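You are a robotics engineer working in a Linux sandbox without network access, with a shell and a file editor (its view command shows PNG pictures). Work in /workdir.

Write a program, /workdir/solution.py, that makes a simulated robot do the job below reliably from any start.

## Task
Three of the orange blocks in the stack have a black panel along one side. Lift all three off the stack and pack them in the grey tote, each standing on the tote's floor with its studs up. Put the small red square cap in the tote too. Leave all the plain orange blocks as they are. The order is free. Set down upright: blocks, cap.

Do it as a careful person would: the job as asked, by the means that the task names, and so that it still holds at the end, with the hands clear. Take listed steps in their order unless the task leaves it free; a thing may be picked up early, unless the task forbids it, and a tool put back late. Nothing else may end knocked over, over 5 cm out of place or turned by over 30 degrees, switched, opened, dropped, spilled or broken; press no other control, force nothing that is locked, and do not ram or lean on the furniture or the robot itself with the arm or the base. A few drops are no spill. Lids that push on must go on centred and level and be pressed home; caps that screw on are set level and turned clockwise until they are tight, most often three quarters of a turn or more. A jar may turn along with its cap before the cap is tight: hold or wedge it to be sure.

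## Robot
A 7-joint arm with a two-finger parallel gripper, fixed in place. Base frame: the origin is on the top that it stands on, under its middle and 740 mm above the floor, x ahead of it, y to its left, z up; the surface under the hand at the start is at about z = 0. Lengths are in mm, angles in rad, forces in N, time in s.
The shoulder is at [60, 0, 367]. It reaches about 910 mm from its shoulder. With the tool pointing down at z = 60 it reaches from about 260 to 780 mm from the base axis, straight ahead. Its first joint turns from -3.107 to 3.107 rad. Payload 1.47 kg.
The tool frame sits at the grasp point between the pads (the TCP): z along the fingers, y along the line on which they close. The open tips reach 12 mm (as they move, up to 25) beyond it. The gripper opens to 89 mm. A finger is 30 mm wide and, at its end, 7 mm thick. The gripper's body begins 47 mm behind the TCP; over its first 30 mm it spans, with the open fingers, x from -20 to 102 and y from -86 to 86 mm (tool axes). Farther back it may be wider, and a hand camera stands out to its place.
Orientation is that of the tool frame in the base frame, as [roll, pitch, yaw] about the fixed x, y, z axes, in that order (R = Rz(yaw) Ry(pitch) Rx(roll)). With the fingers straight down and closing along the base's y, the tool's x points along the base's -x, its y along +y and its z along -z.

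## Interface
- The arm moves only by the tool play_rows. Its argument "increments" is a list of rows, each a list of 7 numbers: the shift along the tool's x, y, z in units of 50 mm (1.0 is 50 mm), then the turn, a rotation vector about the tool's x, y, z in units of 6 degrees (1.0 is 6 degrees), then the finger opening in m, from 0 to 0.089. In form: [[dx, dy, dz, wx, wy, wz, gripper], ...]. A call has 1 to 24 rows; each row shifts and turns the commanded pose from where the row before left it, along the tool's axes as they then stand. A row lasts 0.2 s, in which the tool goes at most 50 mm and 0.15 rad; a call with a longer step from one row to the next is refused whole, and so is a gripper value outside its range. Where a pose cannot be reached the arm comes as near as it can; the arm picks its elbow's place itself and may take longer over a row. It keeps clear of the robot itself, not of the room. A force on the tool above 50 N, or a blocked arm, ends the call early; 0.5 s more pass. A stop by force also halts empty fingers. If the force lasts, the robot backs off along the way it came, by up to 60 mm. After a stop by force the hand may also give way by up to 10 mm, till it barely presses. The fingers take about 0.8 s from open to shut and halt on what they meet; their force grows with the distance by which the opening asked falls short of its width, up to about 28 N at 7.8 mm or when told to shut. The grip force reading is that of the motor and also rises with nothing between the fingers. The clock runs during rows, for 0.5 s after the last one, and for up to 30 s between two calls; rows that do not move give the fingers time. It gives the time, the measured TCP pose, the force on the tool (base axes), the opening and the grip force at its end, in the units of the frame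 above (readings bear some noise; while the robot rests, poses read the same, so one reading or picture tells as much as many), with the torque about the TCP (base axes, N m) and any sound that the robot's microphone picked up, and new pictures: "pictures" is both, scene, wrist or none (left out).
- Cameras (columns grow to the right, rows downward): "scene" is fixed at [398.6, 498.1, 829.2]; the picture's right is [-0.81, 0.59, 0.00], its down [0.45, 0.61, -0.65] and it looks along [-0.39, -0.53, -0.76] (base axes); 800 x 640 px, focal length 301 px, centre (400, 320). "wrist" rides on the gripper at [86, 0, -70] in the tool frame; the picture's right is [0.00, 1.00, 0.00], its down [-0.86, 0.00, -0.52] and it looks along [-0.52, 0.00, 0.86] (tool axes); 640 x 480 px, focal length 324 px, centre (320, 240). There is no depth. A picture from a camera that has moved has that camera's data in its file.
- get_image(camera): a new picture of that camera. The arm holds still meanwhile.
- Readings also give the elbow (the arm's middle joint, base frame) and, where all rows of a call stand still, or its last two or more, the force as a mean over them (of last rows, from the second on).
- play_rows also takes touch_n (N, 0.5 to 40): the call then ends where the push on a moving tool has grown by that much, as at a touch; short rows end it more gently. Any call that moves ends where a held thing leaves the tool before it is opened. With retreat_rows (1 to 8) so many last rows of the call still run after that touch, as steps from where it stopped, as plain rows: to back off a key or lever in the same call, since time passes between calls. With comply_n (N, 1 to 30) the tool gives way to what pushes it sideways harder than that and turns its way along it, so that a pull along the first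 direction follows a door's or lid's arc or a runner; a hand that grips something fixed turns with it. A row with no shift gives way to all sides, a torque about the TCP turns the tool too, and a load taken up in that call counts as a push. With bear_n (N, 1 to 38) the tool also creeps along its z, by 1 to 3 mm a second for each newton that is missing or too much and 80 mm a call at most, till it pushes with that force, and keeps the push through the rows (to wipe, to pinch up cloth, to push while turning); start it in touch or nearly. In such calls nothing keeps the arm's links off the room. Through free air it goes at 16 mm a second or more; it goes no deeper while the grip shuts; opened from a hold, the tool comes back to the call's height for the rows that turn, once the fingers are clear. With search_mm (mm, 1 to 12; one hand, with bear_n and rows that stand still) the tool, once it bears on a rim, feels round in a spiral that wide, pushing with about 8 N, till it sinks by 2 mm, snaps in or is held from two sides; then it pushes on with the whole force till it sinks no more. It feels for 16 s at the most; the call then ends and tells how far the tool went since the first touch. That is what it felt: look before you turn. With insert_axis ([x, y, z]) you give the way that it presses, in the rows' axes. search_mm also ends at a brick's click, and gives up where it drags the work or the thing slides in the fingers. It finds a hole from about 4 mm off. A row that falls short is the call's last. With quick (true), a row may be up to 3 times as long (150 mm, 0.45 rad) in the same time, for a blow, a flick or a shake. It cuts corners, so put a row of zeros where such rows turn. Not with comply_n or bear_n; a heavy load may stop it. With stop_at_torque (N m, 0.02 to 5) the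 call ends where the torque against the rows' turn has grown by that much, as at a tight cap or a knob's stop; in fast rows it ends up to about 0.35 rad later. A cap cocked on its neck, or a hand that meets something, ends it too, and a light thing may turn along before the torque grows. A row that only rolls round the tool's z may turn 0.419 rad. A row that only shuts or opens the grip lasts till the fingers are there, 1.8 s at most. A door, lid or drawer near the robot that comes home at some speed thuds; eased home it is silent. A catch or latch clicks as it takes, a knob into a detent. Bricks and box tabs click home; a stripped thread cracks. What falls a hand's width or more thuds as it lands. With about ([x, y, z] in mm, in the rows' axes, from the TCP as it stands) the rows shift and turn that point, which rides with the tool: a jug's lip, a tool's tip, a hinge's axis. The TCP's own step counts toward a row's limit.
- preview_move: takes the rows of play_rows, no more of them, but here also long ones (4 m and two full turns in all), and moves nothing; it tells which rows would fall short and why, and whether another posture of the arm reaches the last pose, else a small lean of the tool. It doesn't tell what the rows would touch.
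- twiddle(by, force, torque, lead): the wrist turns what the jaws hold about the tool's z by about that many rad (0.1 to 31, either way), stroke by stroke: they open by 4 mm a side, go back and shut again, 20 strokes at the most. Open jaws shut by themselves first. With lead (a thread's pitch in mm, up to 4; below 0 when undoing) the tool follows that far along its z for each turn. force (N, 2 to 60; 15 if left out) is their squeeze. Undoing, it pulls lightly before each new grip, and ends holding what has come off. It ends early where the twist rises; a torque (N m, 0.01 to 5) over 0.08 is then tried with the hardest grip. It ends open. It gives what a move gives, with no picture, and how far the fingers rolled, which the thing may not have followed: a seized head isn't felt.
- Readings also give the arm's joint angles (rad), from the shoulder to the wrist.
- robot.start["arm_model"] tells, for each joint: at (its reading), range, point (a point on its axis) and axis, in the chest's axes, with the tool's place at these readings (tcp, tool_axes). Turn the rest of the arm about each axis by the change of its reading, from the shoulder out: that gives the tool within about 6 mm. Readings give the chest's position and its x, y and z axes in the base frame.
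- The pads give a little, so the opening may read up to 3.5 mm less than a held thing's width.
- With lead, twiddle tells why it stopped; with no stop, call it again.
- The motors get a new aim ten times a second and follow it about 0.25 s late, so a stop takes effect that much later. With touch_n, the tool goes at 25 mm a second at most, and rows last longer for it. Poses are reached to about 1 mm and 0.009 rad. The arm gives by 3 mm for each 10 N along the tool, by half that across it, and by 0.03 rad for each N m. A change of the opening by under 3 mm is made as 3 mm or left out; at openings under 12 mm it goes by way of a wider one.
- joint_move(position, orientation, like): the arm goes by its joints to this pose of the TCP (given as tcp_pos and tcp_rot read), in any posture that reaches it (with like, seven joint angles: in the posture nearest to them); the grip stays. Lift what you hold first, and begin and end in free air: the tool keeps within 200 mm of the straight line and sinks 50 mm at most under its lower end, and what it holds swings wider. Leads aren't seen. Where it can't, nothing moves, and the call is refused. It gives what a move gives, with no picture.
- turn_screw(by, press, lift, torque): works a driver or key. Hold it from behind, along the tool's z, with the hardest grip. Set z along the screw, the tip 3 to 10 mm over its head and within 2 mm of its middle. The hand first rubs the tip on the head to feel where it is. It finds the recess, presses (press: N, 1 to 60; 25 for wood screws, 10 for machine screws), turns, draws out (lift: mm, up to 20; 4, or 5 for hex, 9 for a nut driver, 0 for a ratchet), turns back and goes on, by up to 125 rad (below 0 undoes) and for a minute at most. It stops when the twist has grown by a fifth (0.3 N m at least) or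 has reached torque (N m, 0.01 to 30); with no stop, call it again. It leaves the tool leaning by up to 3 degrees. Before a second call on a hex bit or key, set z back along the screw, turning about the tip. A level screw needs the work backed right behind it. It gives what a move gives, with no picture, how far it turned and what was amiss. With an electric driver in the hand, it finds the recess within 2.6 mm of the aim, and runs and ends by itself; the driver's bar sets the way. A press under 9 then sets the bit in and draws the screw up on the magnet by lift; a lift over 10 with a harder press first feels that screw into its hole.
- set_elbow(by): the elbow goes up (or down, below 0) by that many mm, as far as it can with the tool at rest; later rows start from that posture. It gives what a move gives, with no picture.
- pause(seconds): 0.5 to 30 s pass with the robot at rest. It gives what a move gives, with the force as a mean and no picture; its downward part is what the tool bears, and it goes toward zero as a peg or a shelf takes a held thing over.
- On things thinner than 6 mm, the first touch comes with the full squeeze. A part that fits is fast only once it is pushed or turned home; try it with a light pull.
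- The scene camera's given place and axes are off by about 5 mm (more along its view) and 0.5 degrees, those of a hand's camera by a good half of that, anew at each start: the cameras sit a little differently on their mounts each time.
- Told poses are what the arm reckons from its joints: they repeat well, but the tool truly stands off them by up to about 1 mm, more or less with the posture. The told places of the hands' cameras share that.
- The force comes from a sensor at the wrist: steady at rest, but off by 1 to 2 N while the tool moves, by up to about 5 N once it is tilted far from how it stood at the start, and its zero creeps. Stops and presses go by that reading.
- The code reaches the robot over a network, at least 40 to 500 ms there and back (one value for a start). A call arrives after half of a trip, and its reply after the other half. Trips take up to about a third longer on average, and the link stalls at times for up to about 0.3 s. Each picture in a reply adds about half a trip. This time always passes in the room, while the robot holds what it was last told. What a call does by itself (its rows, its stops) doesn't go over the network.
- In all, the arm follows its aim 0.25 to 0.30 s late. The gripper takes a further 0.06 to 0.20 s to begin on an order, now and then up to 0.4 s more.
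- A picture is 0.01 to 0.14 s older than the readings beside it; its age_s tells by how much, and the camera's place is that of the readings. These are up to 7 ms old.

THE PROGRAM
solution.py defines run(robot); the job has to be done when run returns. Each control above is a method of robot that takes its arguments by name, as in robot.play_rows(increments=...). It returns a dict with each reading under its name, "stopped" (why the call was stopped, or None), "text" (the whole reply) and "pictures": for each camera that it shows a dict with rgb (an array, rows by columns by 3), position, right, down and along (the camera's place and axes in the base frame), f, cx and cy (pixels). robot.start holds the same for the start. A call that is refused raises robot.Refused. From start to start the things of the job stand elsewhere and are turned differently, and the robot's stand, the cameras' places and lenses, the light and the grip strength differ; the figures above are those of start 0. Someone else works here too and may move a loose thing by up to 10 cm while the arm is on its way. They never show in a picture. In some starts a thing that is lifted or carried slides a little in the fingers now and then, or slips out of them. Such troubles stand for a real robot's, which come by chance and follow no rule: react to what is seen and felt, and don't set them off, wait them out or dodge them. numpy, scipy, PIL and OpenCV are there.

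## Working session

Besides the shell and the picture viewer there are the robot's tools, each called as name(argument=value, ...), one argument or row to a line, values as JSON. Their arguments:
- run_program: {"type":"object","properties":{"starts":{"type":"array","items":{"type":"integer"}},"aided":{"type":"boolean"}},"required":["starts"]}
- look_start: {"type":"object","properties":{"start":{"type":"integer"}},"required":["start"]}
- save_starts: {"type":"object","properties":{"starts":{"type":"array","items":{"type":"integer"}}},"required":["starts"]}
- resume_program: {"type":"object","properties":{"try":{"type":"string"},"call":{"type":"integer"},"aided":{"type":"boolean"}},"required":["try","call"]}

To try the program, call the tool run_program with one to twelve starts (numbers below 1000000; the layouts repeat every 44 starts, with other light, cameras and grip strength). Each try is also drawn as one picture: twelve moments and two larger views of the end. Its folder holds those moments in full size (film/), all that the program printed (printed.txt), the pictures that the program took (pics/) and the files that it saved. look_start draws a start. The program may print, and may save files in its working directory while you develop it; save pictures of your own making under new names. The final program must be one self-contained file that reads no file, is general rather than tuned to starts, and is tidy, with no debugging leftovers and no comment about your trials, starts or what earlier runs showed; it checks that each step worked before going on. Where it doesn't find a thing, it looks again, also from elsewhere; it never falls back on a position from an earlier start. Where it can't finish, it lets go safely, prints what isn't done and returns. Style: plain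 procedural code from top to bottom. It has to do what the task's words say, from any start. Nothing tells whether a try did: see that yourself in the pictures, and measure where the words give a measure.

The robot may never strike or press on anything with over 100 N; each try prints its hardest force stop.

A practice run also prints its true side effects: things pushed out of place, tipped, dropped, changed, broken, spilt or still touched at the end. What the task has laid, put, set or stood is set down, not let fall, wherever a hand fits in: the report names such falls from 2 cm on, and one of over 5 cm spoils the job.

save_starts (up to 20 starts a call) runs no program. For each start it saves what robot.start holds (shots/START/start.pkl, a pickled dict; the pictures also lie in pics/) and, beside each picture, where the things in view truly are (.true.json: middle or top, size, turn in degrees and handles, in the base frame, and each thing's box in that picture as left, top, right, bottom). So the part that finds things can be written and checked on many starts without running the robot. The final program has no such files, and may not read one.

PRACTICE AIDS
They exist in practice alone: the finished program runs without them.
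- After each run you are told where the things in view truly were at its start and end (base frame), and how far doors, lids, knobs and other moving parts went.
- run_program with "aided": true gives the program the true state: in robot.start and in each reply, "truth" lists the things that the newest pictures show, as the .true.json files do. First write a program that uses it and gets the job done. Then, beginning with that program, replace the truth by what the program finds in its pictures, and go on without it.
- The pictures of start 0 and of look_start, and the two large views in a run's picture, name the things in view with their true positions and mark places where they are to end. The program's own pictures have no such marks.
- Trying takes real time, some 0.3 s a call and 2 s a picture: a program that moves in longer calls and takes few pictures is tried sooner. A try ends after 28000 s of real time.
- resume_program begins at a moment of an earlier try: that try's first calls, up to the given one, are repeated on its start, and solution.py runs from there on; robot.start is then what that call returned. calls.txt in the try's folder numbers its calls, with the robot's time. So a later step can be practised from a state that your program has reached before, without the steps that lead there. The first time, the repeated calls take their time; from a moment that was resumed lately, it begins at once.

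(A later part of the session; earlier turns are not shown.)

View /workdir/runs/042_start107/film.png

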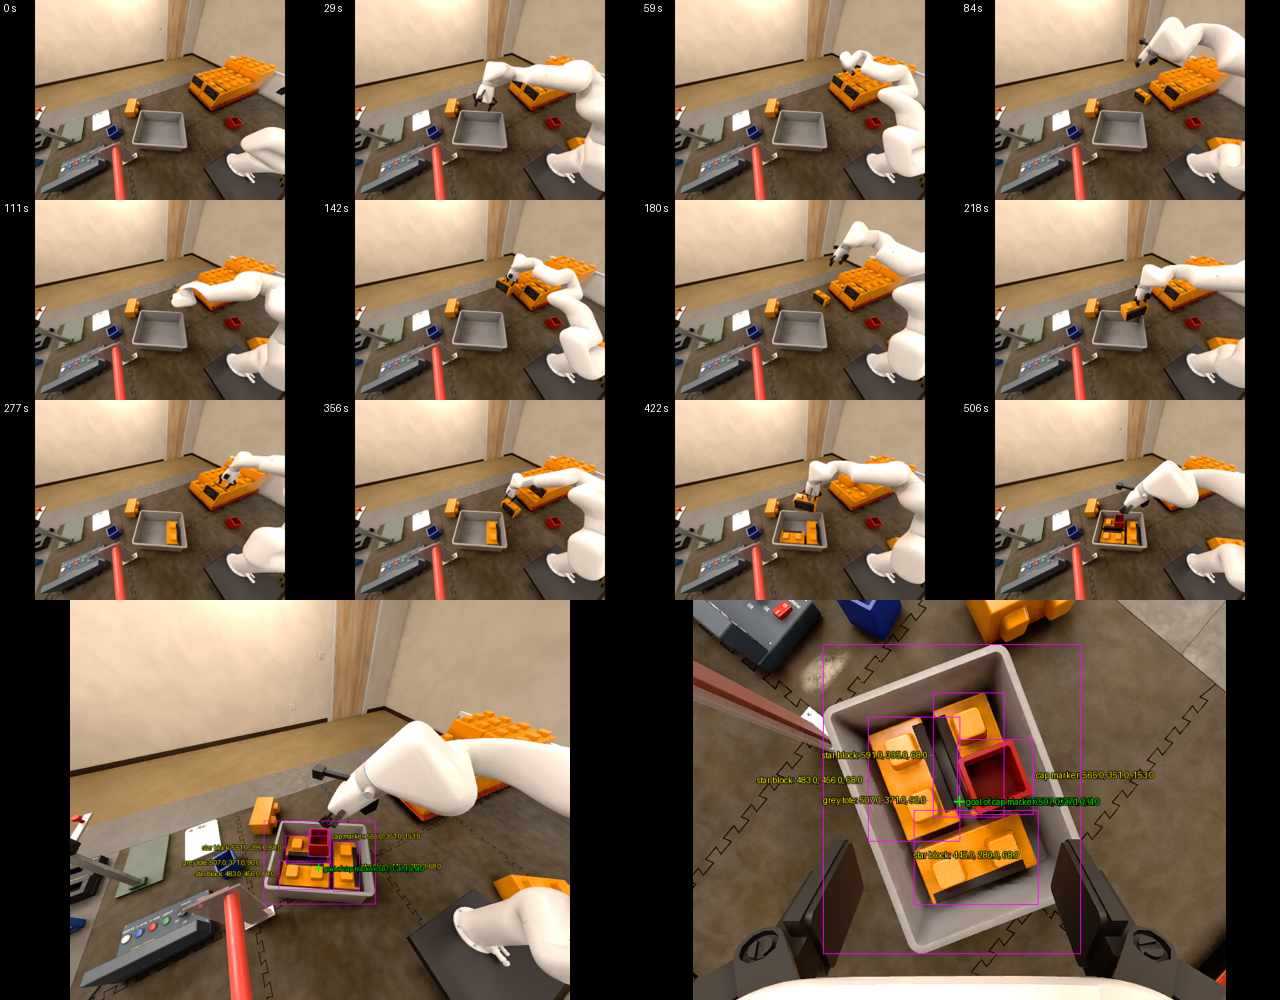

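run_program(
  starts=[109,110,111,112,113,114,115,116,117,118,119],
)

```text
start 109: the program ran to its end; ended at 445 s after 165 calls; force stops 0; side effects: none; picture: runs/043_start109/film.png
truly, at the start (base frame, mm): star block middle [707.0, -333.0, 222.0], turned 87.0 degrees; crate top [341.0, 232.0, 4.0], turned -103.0 degrees; star block middle [502.0, -323.0, 222.0], turned 87.0 degrees; star block middle [498.0, -426.0, 222.0], turned 87.0 degrees; cap marker middle [73.0, -368.0, 47.0], turned -175.0 degrees; block middle [503.0, -323.0, 121.0], turned 87.0 degrees; block middle [498.0, -426.0, 121.0], turned 87.0 degrees; block middle [493.0, -529.0, 222.0], turned 87.0 degrees
truly, at the end (base frame, mm): star block middle [359.0, 339.0, 68.0], turned -103.0 degrees; crate top [341.0, 232.0, 4.0], turned -103.0 degrees; star block middle [267.0, 184.0, 68.0], turned 167.0 degrees; star block middle [389.0, 156.0, 68.0], turned -13.0 degrees; cap marker middle [399.0, 206.0, 153.0], turned -104.0 degrees; grey tote middle [341.0, 232.0, 90.0], turned -103.0 degrees
The block has slipped out of the fingers.
The cap has slipped out of the fingers.
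Done: the three panelled blocks and the cap stand in the tote.

start 110: the program ran to its end; ended at 420 s after 155 calls; force stops 0; side effects: none; picture: runs/043_start110/film.png
truly, at the start (base frame, mm): star block middle [735.0, 264.0, 222.0], turned 132.0 degrees; crate top [102.0, 544.0, 4.0], turned 39.0 degrees; star block middle [584.0, 127.0, 222.0], turned 132.0 degrees; star block middle [653.0, 50.0, 222.0], turned 132.0 degrees; cap marker middle [284.0, 68.0, 47.0], turned -56.0 degrees; block middle [584.0, 127.0, 121.0], turned 132.0 degrees; block middle [735.0, 265.0, 121.0], turned 132.0 degrees
truly, at the end (base frame, mm): star block middle [23.0, 466.0, 68.0], turned 39.0 degrees; crate top [102.0, 544.0, 4.0], turned 39.0 degrees; star block middle [114.0, 630.0, 68.0], turned -51.0 degrees; star block middle [190.0, 535.0, 68.0], turned 129.0 degrees; cap marker middle [152.0, 502.0, 153.0], turned -51.0 degrees; grey tote middle [102.0, 544.0, 90.0], turned 39.0 degrees
The block has slipped out of the fingers.
The cap has slipped out of the fingers.
Done: the three panelled blocks and the cap stand in the tote.

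start 111: the program ran to its end; ended at 306 s after 125 calls; force stops 0; side effects: none; picture: runs/043_start111/film.png
truly, at the start (base frame, mm): star block middle [735.0, 264.0, 222.0], turned 132.0 degrees; crate top [129.0, 456.0, 4.0], turned 167.0 degrees; star block middle [584.0, 127.0, 222.0], turned 132.0 degrees; star block middle [653.0, 50.0, 222.0], turned 132.0 degrees; cap marker middle [339.0, -39.0, 47.0], turned 148.0 degrees; grey tote middle [129.0, 456.0, 90.0], turned 167.0 degrees; block middle [584.0, 127.0, 121.0], turned 132.0 degrees
truly, at the end (base frame, mm): star block middle [84.0, 530.0, 68.0], turned -103.0 degrees; crate top [129.0, 456.0, 4.0], turned 167.0 degrees; star block middle [237.0, 421.0, 68.0], turned 167.0 degrees; star block middle [56.0, 412.0, 68.0], turned -103.0 degrees; cap marker middle [105.0, 399.0, 153.0], turned 167.0 degrees; grey tote middle [129.0, 456.0, 90.0], turned 167.0 degrees
The cap has slipped out of the fingers.
Done: the three panelled blocks and the cap stand in the tote.

start 112: the program ran to its end; ended at 249 s after 93 calls; force stops 0; side effects: none; picture: runs/043_start112/film.png
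truly, at the start (base frame, mm): star block middle [806.0, -333.0, 222.0], turned 87.0 degrees; crate top [703.0, 148.0, 4.0], turned 88.0 degrees; star block middle [602.0, -323.0, 222.0], turned 87.0 degrees; star block middle [597.0, -426.0, 222.0], turned 87.0 degrees; cap marker middle [217.0, -414.0, 47.0], turned -60.0 degrees; block middle [602.0, -323.0, 121.0], turned 87.0 degrees; block middle [597.0, -427.0, 121.0], turned 87.0 degrees; block middle [593.0, -529.0, 222.0], turned 87.0 degrees; block middle [592.0, -529.0, 121.0], turned 87.0 degrees
truly, at the end (base frame, mm): star block middle [715.0, 146.0, 68.0], turned 88.0 degrees; star block middle [709.0, 29.0, 68.0], turned 88.0 degrees; star block middle [718.0, 266.0, 68.0], turned 88.0 degrees; cap marker middle [668.0, 270.0, 153.0], turned 178.0 degrees; grey tote middle [703.0, 148.0, 90.0], turned 88.0 degrees
Done: the three panelled blocks and the cap stand in the tote.

start 113: the program ran to its end; ended at 361 s after 135 calls; force stops 0; side effects: none; picture: runs/043_start113/film.png
truly, at the start (base frame, mm): star block middle [807.0, -333.0, 222.0], turned 87.0 degrees; crate top [664.0, 161.0, 4.0], turned -49.0 degrees; star block middle [602.0, -323.0, 222.0], turned 87.0 degrees; star block middle [598.0, -426.0, 222.0], turned 87.0 degrees; cap marker middle [280.0, -390.0, 47.0], turned -38.0 degrees; grey tote middle [664.0, 161.0, 90.0], turned -49.0 degrees
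truly, at the end (base frame, mm): star block middle [671.0, 249.0, 68.0], turned -139.0 degrees; crate top [664.0, 161.0, 4.0], turned -49.0 degrees; star block middle [746.0, 83.0, 68.0], turned 131.0 degrees; star block middle [577.0, 168.0, 68.0], turned -139.0 degrees; cap marker middle [609.0, 129.0, 153.0], turned 131.0 degrees; grey tote middle [664.0, 161.0, 90.0], turned -49.0 degrees
The block has slipped out of the fingers.
The cap has slipped out of the fingers.
Done: the three panelled blocks and the cap stand in the tote.

start 114: the program ran to its end; ended at 219 s after 93 calls; force stops 0; side effects: none; picture: runs/043_start114/film.png
truly, at the start (base frame, mm): star block middle [144.0, 583.0, 222.0], turned -93.0 degrees; crate top [425.0, 38.0, 4.0], turned 13.0 degrees; star block middle [348.0, 573.0, 222.0], turned -93.0 degrees; star block middle [353.0, 676.0, 222.0], turned -93.0 degrees; cap marker middle [539.0, 309.0, 47.0], turned -111.0 degrees; grey tote middle [425.0, 38.0, 90.0], turned 13.0 degrees
truly, at the end (base frame, mm): star block middle [533.0, 72.0, 68.0], turned -167.0 degrees; crate top [425.0, 38.0, 4.0], turned 13.0 degrees; star block middle [378.0, -37.0, 68.0], turned -77.0 degrees; star block middle [351.0, 84.0, 68.0], turned -77.0 degrees; cap marker middle [401.0, 97.0, 153.0], turned -167.0 degrees; grey tote middle [425.0, 38.0, 90.0], turned 13.0 degrees
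Done: the three panelled blocks and the cap stand in the tote.

start 115: the program ran to its end; ended at 310 s after 125 calls; force stops 0; side effects: none; picture: runs/043_start115/film.png
truly, at the start (base frame, mm): star block middle [807.0, -333.0, 222.0], turned 87.0 degrees; crate top [541.0, 91.0, 4.0], turned 62.0 degrees; star block middle [602.0, -323.0, 222.0], turned 87.0 degrees; star block middle [598.0, -426.0, 222.0], turned 87.0 degrees; cap marker middle [297.0, -331.0, 47.0], turned 30.0 degrees; grey tote middle [541.0, 91.0, 90.0], turned 62.0 degrees
truly, at the end (base frame, mm): star block middle [623.0, 118.0, 68.0], turned 152.0 degrees; crate top [541.0, 91.0, 4.0], turned 62.0 degrees; star block middle [480.0, -4.0, 68.0], turned -118.0 degrees; star block middle [514.0, 175.0, 68.0], turned 152.0 degrees; cap marker middle [490.0, 130.0, 153.0], turned 152.0 degrees; grey tote middle [541.0, 91.0, 90.0], turned 62.0 degrees
The block has slipped out of the fingers.
Done: the three panelled blocks and the cap stand in the tote.

start 116: the program ran to its end; ended at 264 s after 104 calls; force stops 0; side effects: none; picture: runs/043_start116/film.png
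truly, at the start (base frame, mm): star block middle [144.0, 583.0, 222.0], turned -93.0 degrees; crate top [385.0, 150.0, 4.0], turned 148.0 degrees; star block middle [348.0, 573.0, 222.0], turned -93.0 degrees; star block middle [353.0, 676.0, 222.0], turned -93.0 degrees; cap marker middle [605.0, 521.0, 47.0], turned -91.0 degrees; grey tote middle [385.0, 150.0, 90.0], turned 148.0 degrees
truly, at the end (base frame, mm): star block middle [379.0, 141.0, 68.0], turned 148.0 degrees; star block middle [480.0, 79.0, 68.0], turned -32.0 degrees; star block middle [279.0, 207.0, 68.0], turned -32.0 degrees; cap marker middle [305.0, 249.0, 153.0], turned 57.0 degrees; grey tote middle [385.0, 150.0, 90.0], turned 148.0 degrees
Done: the three panelled blocks and the cap stand in the tote.

start 117: the program ran to its end; ended at 227 s after 94 calls; force stops 0; side effects: none; picture: runs/043_start117/film.png
truly, at the start (base frame, mm): star block middle [144.0, 583.0, 222.0], turned -93.0 degrees; crate top [495.0, -10.0, 4.0], turned -59.0 degrees; star block middle [348.0, 573.0, 222.0], turned -93.0 degrees; star block middle [353.0, 676.0, 222.0], turned -93.0 degrees; cap marker middle [696.0, 330.0, 47.0], turned -125.0 degrees; grey tote middle [495.0, -10.0, 90.0], turned -59.0 degrees
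truly, at the end (base frame, mm): star block middle [472.0, -95.0, 68.0], turned -149.0 degrees; crate top [495.0, -10.0, 4.0], turned -59.0 degrees; star block middle [581.0, -28.0, 68.0], turned 31.0 degrees; star block middle [431.0, 82.0, 68.0], turned -58.0 degrees; cap marker middle [474.0, 110.0, 153.0], turned -149.0 degrees; grey tote middle [495.0, -10.0, 90.0], turned -59.0 degrees
Done: the three panelled blocks and the cap stand in the tote.

start 118: the program ran to its end; ended at 223 s after 97 calls; force stops 0; side effects: none; picture: runs/043_start118/film.png
truly, at the start (base frame, mm): star block middle [806.0, -333.0, 222.0], turned 87.0 degrees; crate top [626.0, 148.0, 4.0], turned 28.0 degrees; star block middle [602.0, -323.0, 222.0], turned 87.0 degrees; star block middle [597.0, -426.0, 222.0], turned 87.0 degrees; cap marker middle [282.0, -23.0, 47.0], turned 107.0 degrees; block middle [602.0, -323.0, 121.0], turned 87.0 degrees; block middle [593.0, -529.0, 222.0], turned 87.0 degrees; block middle [597.0, -427.0, 121.0], turned 87.0 degrees
truly, at the end (base frame, mm): star block middle [709.0, 122.0, 68.0], turned 118.0 degrees; crate top [626.0, 148.0, 4.0], turned 28.0 degrees; star block middle [522.0, 103.0, 68.0], turned -152.0 degrees; star block middle [651.0, 232.0, 68.0], turned 118.0 degrees; cap marker middle [605.0, 209.0, 153.0], turned -152.0 degrees; grey tote middle [626.0, 148.0, 90.0], turned 28.0 degrees
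Done: the three panelled blocks and the cap stand in the tote.

start 119: the program ran to its end; ended at 249 s after 96 calls; force stops 0; side effects: none; picture: runs/043_start119/film.png
truly, at the start (base frame, mm): star block middle [144.0, 583.0, 222.0], turned -93.0 degrees; crate top [498.0, -49.0, 4.0], turned -138.0 degrees; star block middle [348.0, 573.0, 222.0], turned -93.0 degrees; star block middle [353.0, 676.0, 222.0], turned -93.0 degrees; cap marker middle [758.0, 266.0, 47.0], turned -179.0 degrees; grey tote middle [498.0, -49.0, 90.0], turned -138.0 degrees
truly, at the end (base frame, mm): star block middle [586.0, -53.0, 68.0], turned -48.0 degrees; crate top [498.0, -49.0, 4.0], turned -138.0 degrees; star block middle [502.0, 41.0, 68.0], turned 133.0 degrees; star block middle [421.0, -130.0, 68.0], turned 42.0 degrees; cap marker middle [387.0, -92.0, 153.0], turned -48.0 degrees; grey tote middle [498.0, -49.0, 90.0], turned -138.0 degrees
Done: the three panelled blocks and the cap stand in the tote.
```

run_program(
  starts=[32,33,34,35,36,37,38,39,40,41,42,43],
)

```text
start 32: the program ran to its end; ended at 510 s after 211 calls; force stops 0; side effects: none; picture: runs/044_start32/film.png
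truly, at the start (base frame, mm): star block middle [806.0, -333.0, 222.0], turned 87.0 degrees; crate top [453.0, 221.0, 4.0], turned -32.0 degrees; star block middle [602.0, -323.0, 222.0], turned 87.0 degrees; star block middle [597.0, -426.0, 222.0], turned 87.0 degrees; cap marker middle [329.0, -274.0, 47.0], turned -146.0 degrees; block middle [602.0, -323.0, 121.0], turned 87.0 degrees; block middle [593.0, -529.0, 222.0], turned 87.0 degrees; block middle [597.0, -427.0, 121.0], turned 87.0 degrees
truly, at the end (base frame, mm): star block middle [354.0, 274.0, 68.0], turned -33.0 degrees; crate top [453.0, 221.0, 4.0], turned -32.0 degrees; star block middle [472.0, 135.0, 68.0], turned 57.0 degrees; star block middle [539.0, 241.0, 68.0], turned 57.0 degrees; cap marker middle [581.0, 214.0, 153.0], turned 57.0 degrees; grey tote middle [453.0, 221.0, 90.0], turned -32.0 degrees
The block has slipped out of the fingers.
The block has slipped out of the fingers.
The block has slipped out of the fingers.
The block has slipped out of the fingers.
The block has slipped out of the fingers.
Done: the three panelled blocks and the cap stand in the tote.

start 33: the program ran to its end; ended at 588 s after 248 calls; force stops 0; side effects: none; picture: runs/044_start33/film.png
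truly, at the start (base frame, mm): star block middle [806.0, -333.0, 222.0], turned 87.0 degrees; crate top [544.0, 359.0, 4.0], turned 96.0 degrees; star block middle [602.0, -323.0, 222.0], turned 87.0 degrees; star block middle [597.0, -426.0, 222.0], turned 87.0 degrees; cap marker middle [302.0, -364.0, 47.0], turned 110.0 degrees
truly, at the end (base frame, mm): star block middle [522.0, 467.0, 68.0], turned -84.0 degrees; crate top [544.0, 359.0, 4.0], turned 96.0 degrees; star block middle [489.0, 288.0, 68.0], turned 6.0 degrees; star block middle [608.0, 302.0, 68.0], turned -175.0 degrees; cap marker middle [604.0, 352.0, 153.0], turned -84.0 degrees; grey tote middle [544.0, 359.0, 90.0], turned 96.0 degrees
truly, parts that move: match timer power switch turns from -10 (shut) to 10 (open) degrees: -10 at the start, -10 to -10 on the way, -10 at the end
The block has slipped out of the fingers.
The block has slipped out of the fingers.
The block has slipped out of the fingers.
The block has slipped out of the fingers.
The cap has slipped out of the fingers.
Done: the three panelled blocks and the cap stand in the tote.

start 34: the program ran to its end; ended at 250 s after 95 calls; force stops 0; side effects: none; picture: runs/044_start34/film.png
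truly, at the start (base frame, mm): star block middle [706.0, -333.0, 222.0], turned 87.0 degrees; crate top [476.0, 286.0, 4.0], turned -100.0 degrees; star block middle [502.0, -323.0, 222.0], turned 87.0 degrees; star block middle [497.0, -426.0, 222.0], turned 87.0 degrees; cap marker middle [173.0, -271.0, 47.0], turned -155.0 degrees; grey tote middle [476.0, 286.0, 90.0], turned -100.0 degrees; block middle [502.0, -323.0, 121.0], turned 87.0 degrees
truly, at the end (base frame, mm): star block middle [405.0, 237.0, 68.0], turned -10.0 degrees; crate top [476.0, 286.0, 4.0], turned -100.0 degrees; star block middle [489.0, 397.0, 68.0], turned 80.0 degrees; star block middle [527.0, 213.0, 68.0], turned -10.0 degrees; cap marker middle [536.0, 261.0, 153.0], turned -101.0 degrees; grey tote middle [476.0, 286.0, 90.0], turned -100.0 degrees
Done: the three panelled blocks and the cap stand in the tote.

start 35: the program ran to its end; ended at 249 s after 97 calls; force stops 0; side effects: none; picture: runs/044_start35/film.png
truly, at the start (base frame, mm): star block middle [707.0, -333.0, 222.0], turned 87.0 degrees; crate top [584.0, 258.0, 4.0], turned 3.0 degrees; star block middle [502.0, -323.0, 222.0], turned 87.0 degrees; star block middle [498.0, -426.0, 222.0], turned 87.0 degrees; cap marker middle [230.0, -162.0, 47.0], turned -66.0 degrees; block middle [503.0, -323.0, 121.0], turned 87.0 degrees
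truly, at the end (base frame, mm): star block middle [650.0, 198.0, 68.0], turned 93.0 degrees; crate top [584.0, 258.0, 4.0], turned 3.0 degrees; star block middle [474.0, 245.0, 68.0], turned -178.0 degrees; star block middle [645.0, 321.0, 68.0], turned 92.0 degrees; cap marker middle [594.0, 321.0, 153.0], turned -87.0 degrees; grey tote middle [584.0, 258.0, 90.0], turned 3.0 degrees
Done: the three panelled blocks and the cap stand in the tote.

start 36: the program ran to its end; ended at 304 s after 123 calls; force stops 0; side effects: none; picture: runs/044_start36/film.png
truly, at the start (base frame, mm): star block middle [94.0, 583.0, 222.0], turned -93.0 degrees; crate top [440.0, 131.0, 4.0], turned 87.0 degrees; star block middle [298.0, 573.0, 222.0], turned -93.0 degrees; star block middle [303.0, 676.0, 222.0], turned -93.0 degrees; cap marker middle [640.0, 533.0, 47.0], turned -143.0 degrees; grey tote middle [440.0, 131.0, 90.0], turned 87.0 degrees
truly, at the end (base frame, mm): star block middle [436.0, 250.0, 68.0], turned 87.0 degrees; star block middle [431.0, 131.0, 68.0], turned -93.0 degrees; star block middle [444.0, 12.0, 68.0], turned 87.0 degrees; cap marker middle [393.0, 14.0, 153.0], turned 88.0 degrees; grey tote middle [440.0, 131.0, 90.0], turned 87.0 degrees
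The cap has slipped out of the fingers.
Done: the three panelled blocks and the cap stand in the tote.

start 37: the program ran to its end; ended at 233 s after 95 calls; force stops 0; side effects: none; picture: runs/044_start37/film.png
truly, at the start (base frame, mm): star block middle [807.0, -333.0, 222.0], turned 87.0 degrees; crate top [629.0, 159.0, 4.0], turned 86.0 degrees; star block middle [602.0, -323.0, 222.0], turned 87.0 degrees; star block middle [598.0, -426.0, 222.0], turned 87.0 degrees; cap marker middle [326.0, -64.0, 47.0], turned 171.0 degrees; grey tote middle [629.0, 159.0, 90.0], turned 86.0 degrees
truly, at the end (base frame, mm): star block middle [629.0, 272.0, 68.0], turned -94.0 degrees; crate top [629.0, 159.0, 4.0], turned 86.0 degrees; star block middle [562.0, 101.0, 68.0], turned -5.0 degrees; star block middle [685.0, 93.0, 68.0], turned -5.0 degrees; cap marker middle [690.0, 145.0, 153.0], turned 86.0 degrees; grey tote middle [629.0, 159.0, 90.0], turned 86.0 degrees
Done: the three panelled blocks and the cap stand in the tote.

start 38: the program ran to its end; ended at 245 s after 94 calls; force stops 0; side effects: none; picture: runs/044_start38/film.png
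truly, at the start (base frame, mm): star block middle [707.0, -333.0, 222.0], turned 87.0 degrees; crate top [354.0, 352.0, 4.0], turned 0.0 degrees; star block middle [502.0, -323.0, 222.0], turned 87.0 degrees; star block middle [498.0, -426.0, 222.0], turned 87.0 degrees; cap marker middle [89.0, -320.0, 47.0], turned 132.0 degrees; block middle [503.0, -323.0, 121.0], turned 87.0 degrees
truly, at the end (base frame, mm): star block middle [292.0, 291.0, 68.0], turned -90.0 degrees; crate top [354.0, 352.0, 4.0], turned 0.0 degrees; star block middle [466.0, 341.0, 68.0], turned -180.0 degrees; star block middle [291.0, 416.0, 68.0], turned -90.0 degrees; cap marker middle [343.0, 414.0, 153.0], turned -180.0 degrees; grey tote middle [354.0, 352.0, 90.0], turned 0.0 degrees
Done: the three panelled blocks and the cap stand in the tote.

start 39: the program ran to its end; ended at 231 s after 92 calls; force stops 0; side effects: none; picture: runs/044_start39/film.png
truly, at the start (base frame, mm): star block middle [807.0, -333.0, 222.0], turned 87.0 degrees; crate top [618.0, 307.0, 4.0], turned 87.0 degrees; star block middle [602.0, -323.0, 222.0], turned 87.0 degrees; star block middle [598.0, -426.0, 222.0], turned 87.0 degrees; cap marker middle [318.0, 17.0, 47.0], turned -130.0 degrees
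truly, at the end (base frame, mm): star block middle [682.0, 368.0, 68.0], turned 178.0 degrees; crate top [618.0, 307.0, 4.0], turned 87.0 degrees; star block middle [622.0, 194.0, 68.0], turned 87.0 degrees; star block middle [559.0, 371.0, 68.0], turned 177.0 degrees; cap marker middle [556.0, 320.0, 153.0], turned 178.0 degrees; grey tote middle [618.0, 307.0, 90.0], turned 87.0 degrees
Done: the three panelled blocks and the cap stand in the tote.

start 40: the program ran to its end; ended at 431 s after 161 calls; force stops 0; side effects: none; picture: runs/044_start40/film.png
truly, at the start (base frame, mm): star block middle [807.0, -333.0, 222.0], turned 87.0 degrees; crate top [442.0, 145.0, 4.0], turned -147.0 degrees; star block middle [602.0, -323.0, 222.0], turned 87.0 degrees; star block middle [598.0, -426.0, 222.0], turned 87.0 degrees; cap marker middle [308.0, -401.0, 47.0], turned -12.0 degrees; block middle [603.0, -323.0, 121.0], turned 87.0 degrees; block middle [593.0, -529.0, 222.0], turned 87.0 degrees; block middle [598.0, -426.0, 121.0], turned 87.0 degrees; block middle [592.0, -529.0, 121.0], turned 87.0 degrees; block middle [588.0, -632.0, 222.0], turned 87.0 degrees
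truly, at the end (base frame, mm): star block middle [355.0, 167.0, 68.0], turned -57.0 degrees; crate top [442.0, 145.0, 4.0], turned -147.0 degrees; star block middle [542.0, 199.0, 68.0], turned 33.0 degrees; star block middle [423.0, 62.0, 68.0], turned -57.0 degrees; cap marker middle [466.0, 87.0, 153.0], turned -57.0 degrees; grey tote middle [442.0, 145.0, 90.0], turned -147.0 degrees
The block has slipped out of the fingers.
The block has slipped out of the fingers.
The cap has slipped out of the fingers.
Done: the three panelled blocks and the cap stand in the tote.

start 41: the program ran to its end; ended at 289 s after 118 calls; force stops 0; side effects: none; picture: runs/044_start41/film.png
truly, at the start (base frame, mm): star block middle [443.0, 311.0, 222.0], turned -138.0 degrees; crate top [277.0, -329.0, 4.0], turned 151.0 degrees; star block middle [581.0, 160.0, 222.0], turned -138.0 degrees; star block middle [657.0, 229.0, 222.0], turned -138.0 degrees; cap marker middle [809.0, -331.0, 47.0], turned 76.0 degrees; block middle [580.0, 159.0, 121.0], turned -138.0 degrees; block middle [442.0, 311.0, 121.0], turned -138.0 degrees; block middle [657.0, 229.0, 121.0], turned -138.0 degrees; block middle [519.0, 381.0, 222.0], turned -138.0 degrees; block middle [733.0, 299.0, 222.0], turned -138.0 degrees
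truly, at the end (base frame, mm): star block middle [250.0, -245.0, 68.0], turned 61.0 degrees; crate top [277.0, -329.0, 4.0], turned 151.0 degrees; star block middle [380.0, -375.0, 68.0], turned 151.0 degrees; star block middle [193.0, -353.0, 68.0], turned -118.0 degrees; cap marker middle [403.0, -330.0, 153.0], turned -29.0 degrees; grey tote middle [277.0, -329.0, 90.0], turned 151.0 degrees
Done: the three panelled blocks and the cap stand in the tote.

start 42: the program ran to its end; ended at 231 s after 94 calls; force stops 0; side effects: none; picture: runs/044_start42/film.png
truly, at the start (base frame, mm): star block middle [144.0, 633.0, 222.0], turned -93.0 degrees; crate top [505.0, -35.0, 4.0], turned -168.0 degrees; star block middle [348.0, 623.0, 222.0], turned -93.0 degrees; star block middle [353.0, 726.0, 222.0], turned -93.0 degrees; cap marker middle [740.0, 396.0, 47.0], turned 67.0 degrees; block middle [348.0, 623.0, 121.0], turned -93.0 degrees; block middle [147.0, 736.0, 222.0], turned -93.0 degrees; block middle [143.0, 633.0, 121.0], turned -93.0 degrees
truly, at the end (base frame, mm): star block middle [552.0, 36.0, 68.0], turned 102.0 degrees; crate top [505.0, -35.0, 4.0], turned -168.0 degrees; star block middle [398.0, -70.0, 68.0], turned 13.0 degrees; star block middle [578.0, -86.0, 68.0], turned 102.0 degrees; cap marker middle [529.0, -96.0, 153.0], turned -78.0 degrees; grey tote middle [505.0, -35.0, 90.0], turned -168.0 degrees
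Done: the three panelled blocks and the cap stand in the tote.

start 43: the program ran to its end; ended at 242 s after 94 calls; force stops 0; side effects: none; picture: runs/044_start43/film.png
truly, at the start (base frame, mm): star block middle [806.0, -333.0, 222.0], turned 87.0 degrees; crate top [627.0, 175.0, 4.0], turned -175.0 degrees; star block middle [602.0, -323.0, 222.0], turned 87.0 degrees; star block middle [597.0, -426.0, 222.0], turned 87.0 degrees; cap marker middle [297.0, -9.0, 47.0], turned -21.0 degrees
truly, at the end (base frame, mm): star block middle [696.0, 119.0, 68.0], turned 95.0 degrees; crate top [627.0, 175.0, 4.0], turned -175.0 degrees; star block middle [516.0, 157.0, 68.0], turned 4.0 degrees; star block middle [685.0, 242.0, 68.0], turned 95.0 degrees; cap marker middle [634.0, 239.0, 153.0], turned -86.0 degrees; grey tote middle [627.0, 175.0, 90.0], turned -175.0 degrees
Done: the three panelled blocks and the cap stand in the tote.
```

```bash
cd /workdir && python3 - <<'EOF'
from PIL import Image, ImageDraw
M=Image.new('RGB',(4*480,3*360))
for i,s in enumerate(range(32,44)):
    im=Image.open(f'runs/044_start{s}/film.png').convert('RGB').crop((693,600,1226,1000)).resize((480,360))
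    ImageDraw.Draw(im).text((5,5),str(s),fill='cyan')
    M.paste(im,(i%4*480,i//4*360))
M.save('dev/ends_044.png')
EOF
cmp solution.py runs/044_start43/solution.py && echo same; cat runs/044_*/printed.txt | sort | uniq -c; grep -l slipped runs/044_*/printed.txt | wc -l; cat runs/04[234]_*/printed.txt | sort | uniq -c; grep -l slipped runs/04[234]_*/printed.txt | wc -l; grep -nE "open\(|truth|pickle|import os|sleep|print\(" solution.py; grep -niE "#.*(start|trial|tried|run )" solution.py; wc -l solution.py
```

```text
same
     12 Done: the three panelled blocks and the cap stand in the tote.
     11 The block has slipped out of the fingers.
      3 The cap has slipped out of the fingers.
4
     29 Done: the three panelled blocks and the cap stand in the tote.
     22 The block has slipped out of the fingers.
      7 The cap has slipped out of the fingers.
11
380:        print(f"The {thing['name']} has slipped out of the fingers.")
954:    print("The cap was not found.")
1397:        print("Stopped:", reason)
1401:        print(f"Not done: {3 - packed.count('block')} of the panelled blocks not standing in the tote.")
1403:        print("Not done: the cap is not standing in the tote.")
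1405:        print("Done: the three panelled blocks and the cap stand in the tote.")
1405 solution.py
```

View /workdir/dev/ends_044.png

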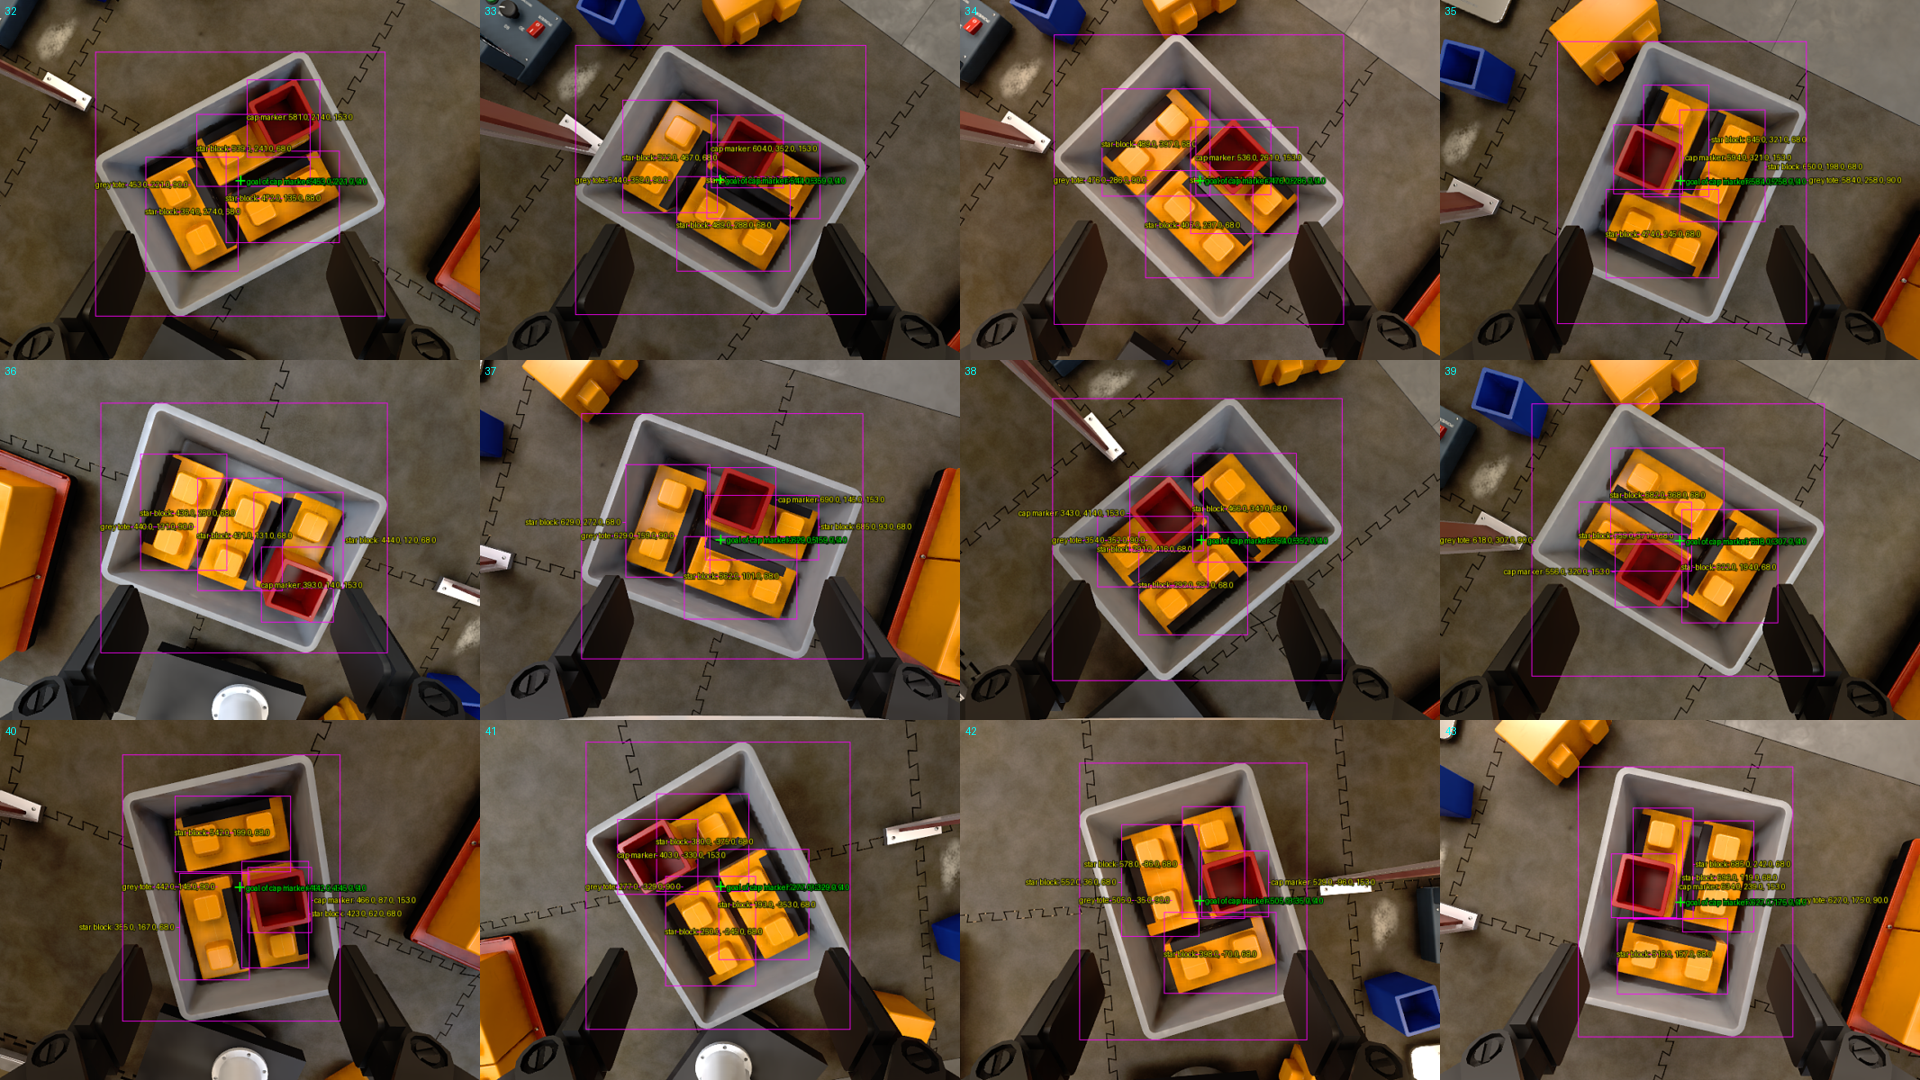

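View /workdir/runs/044_start32/film.png

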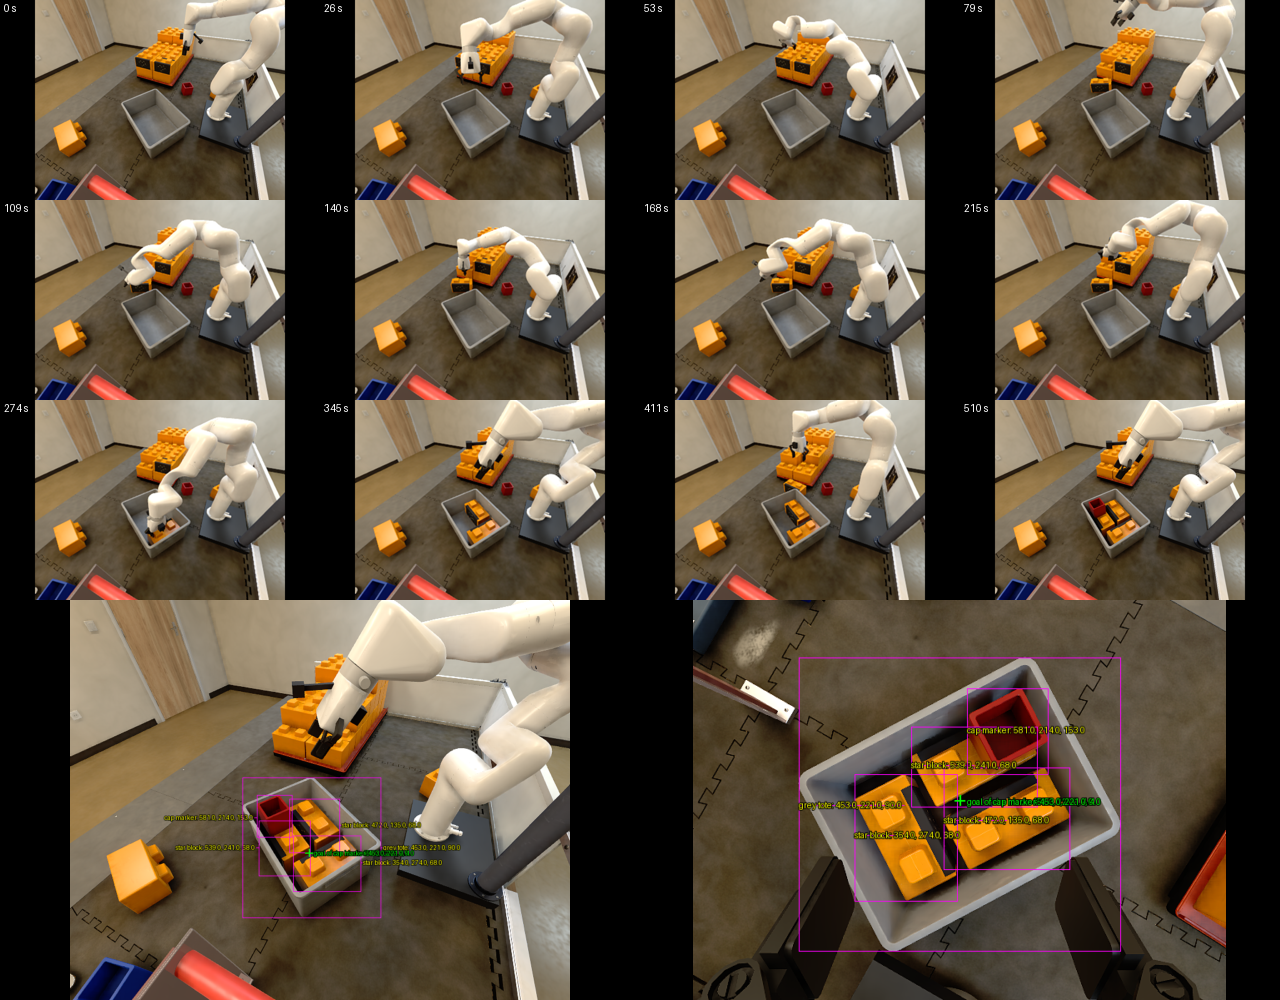

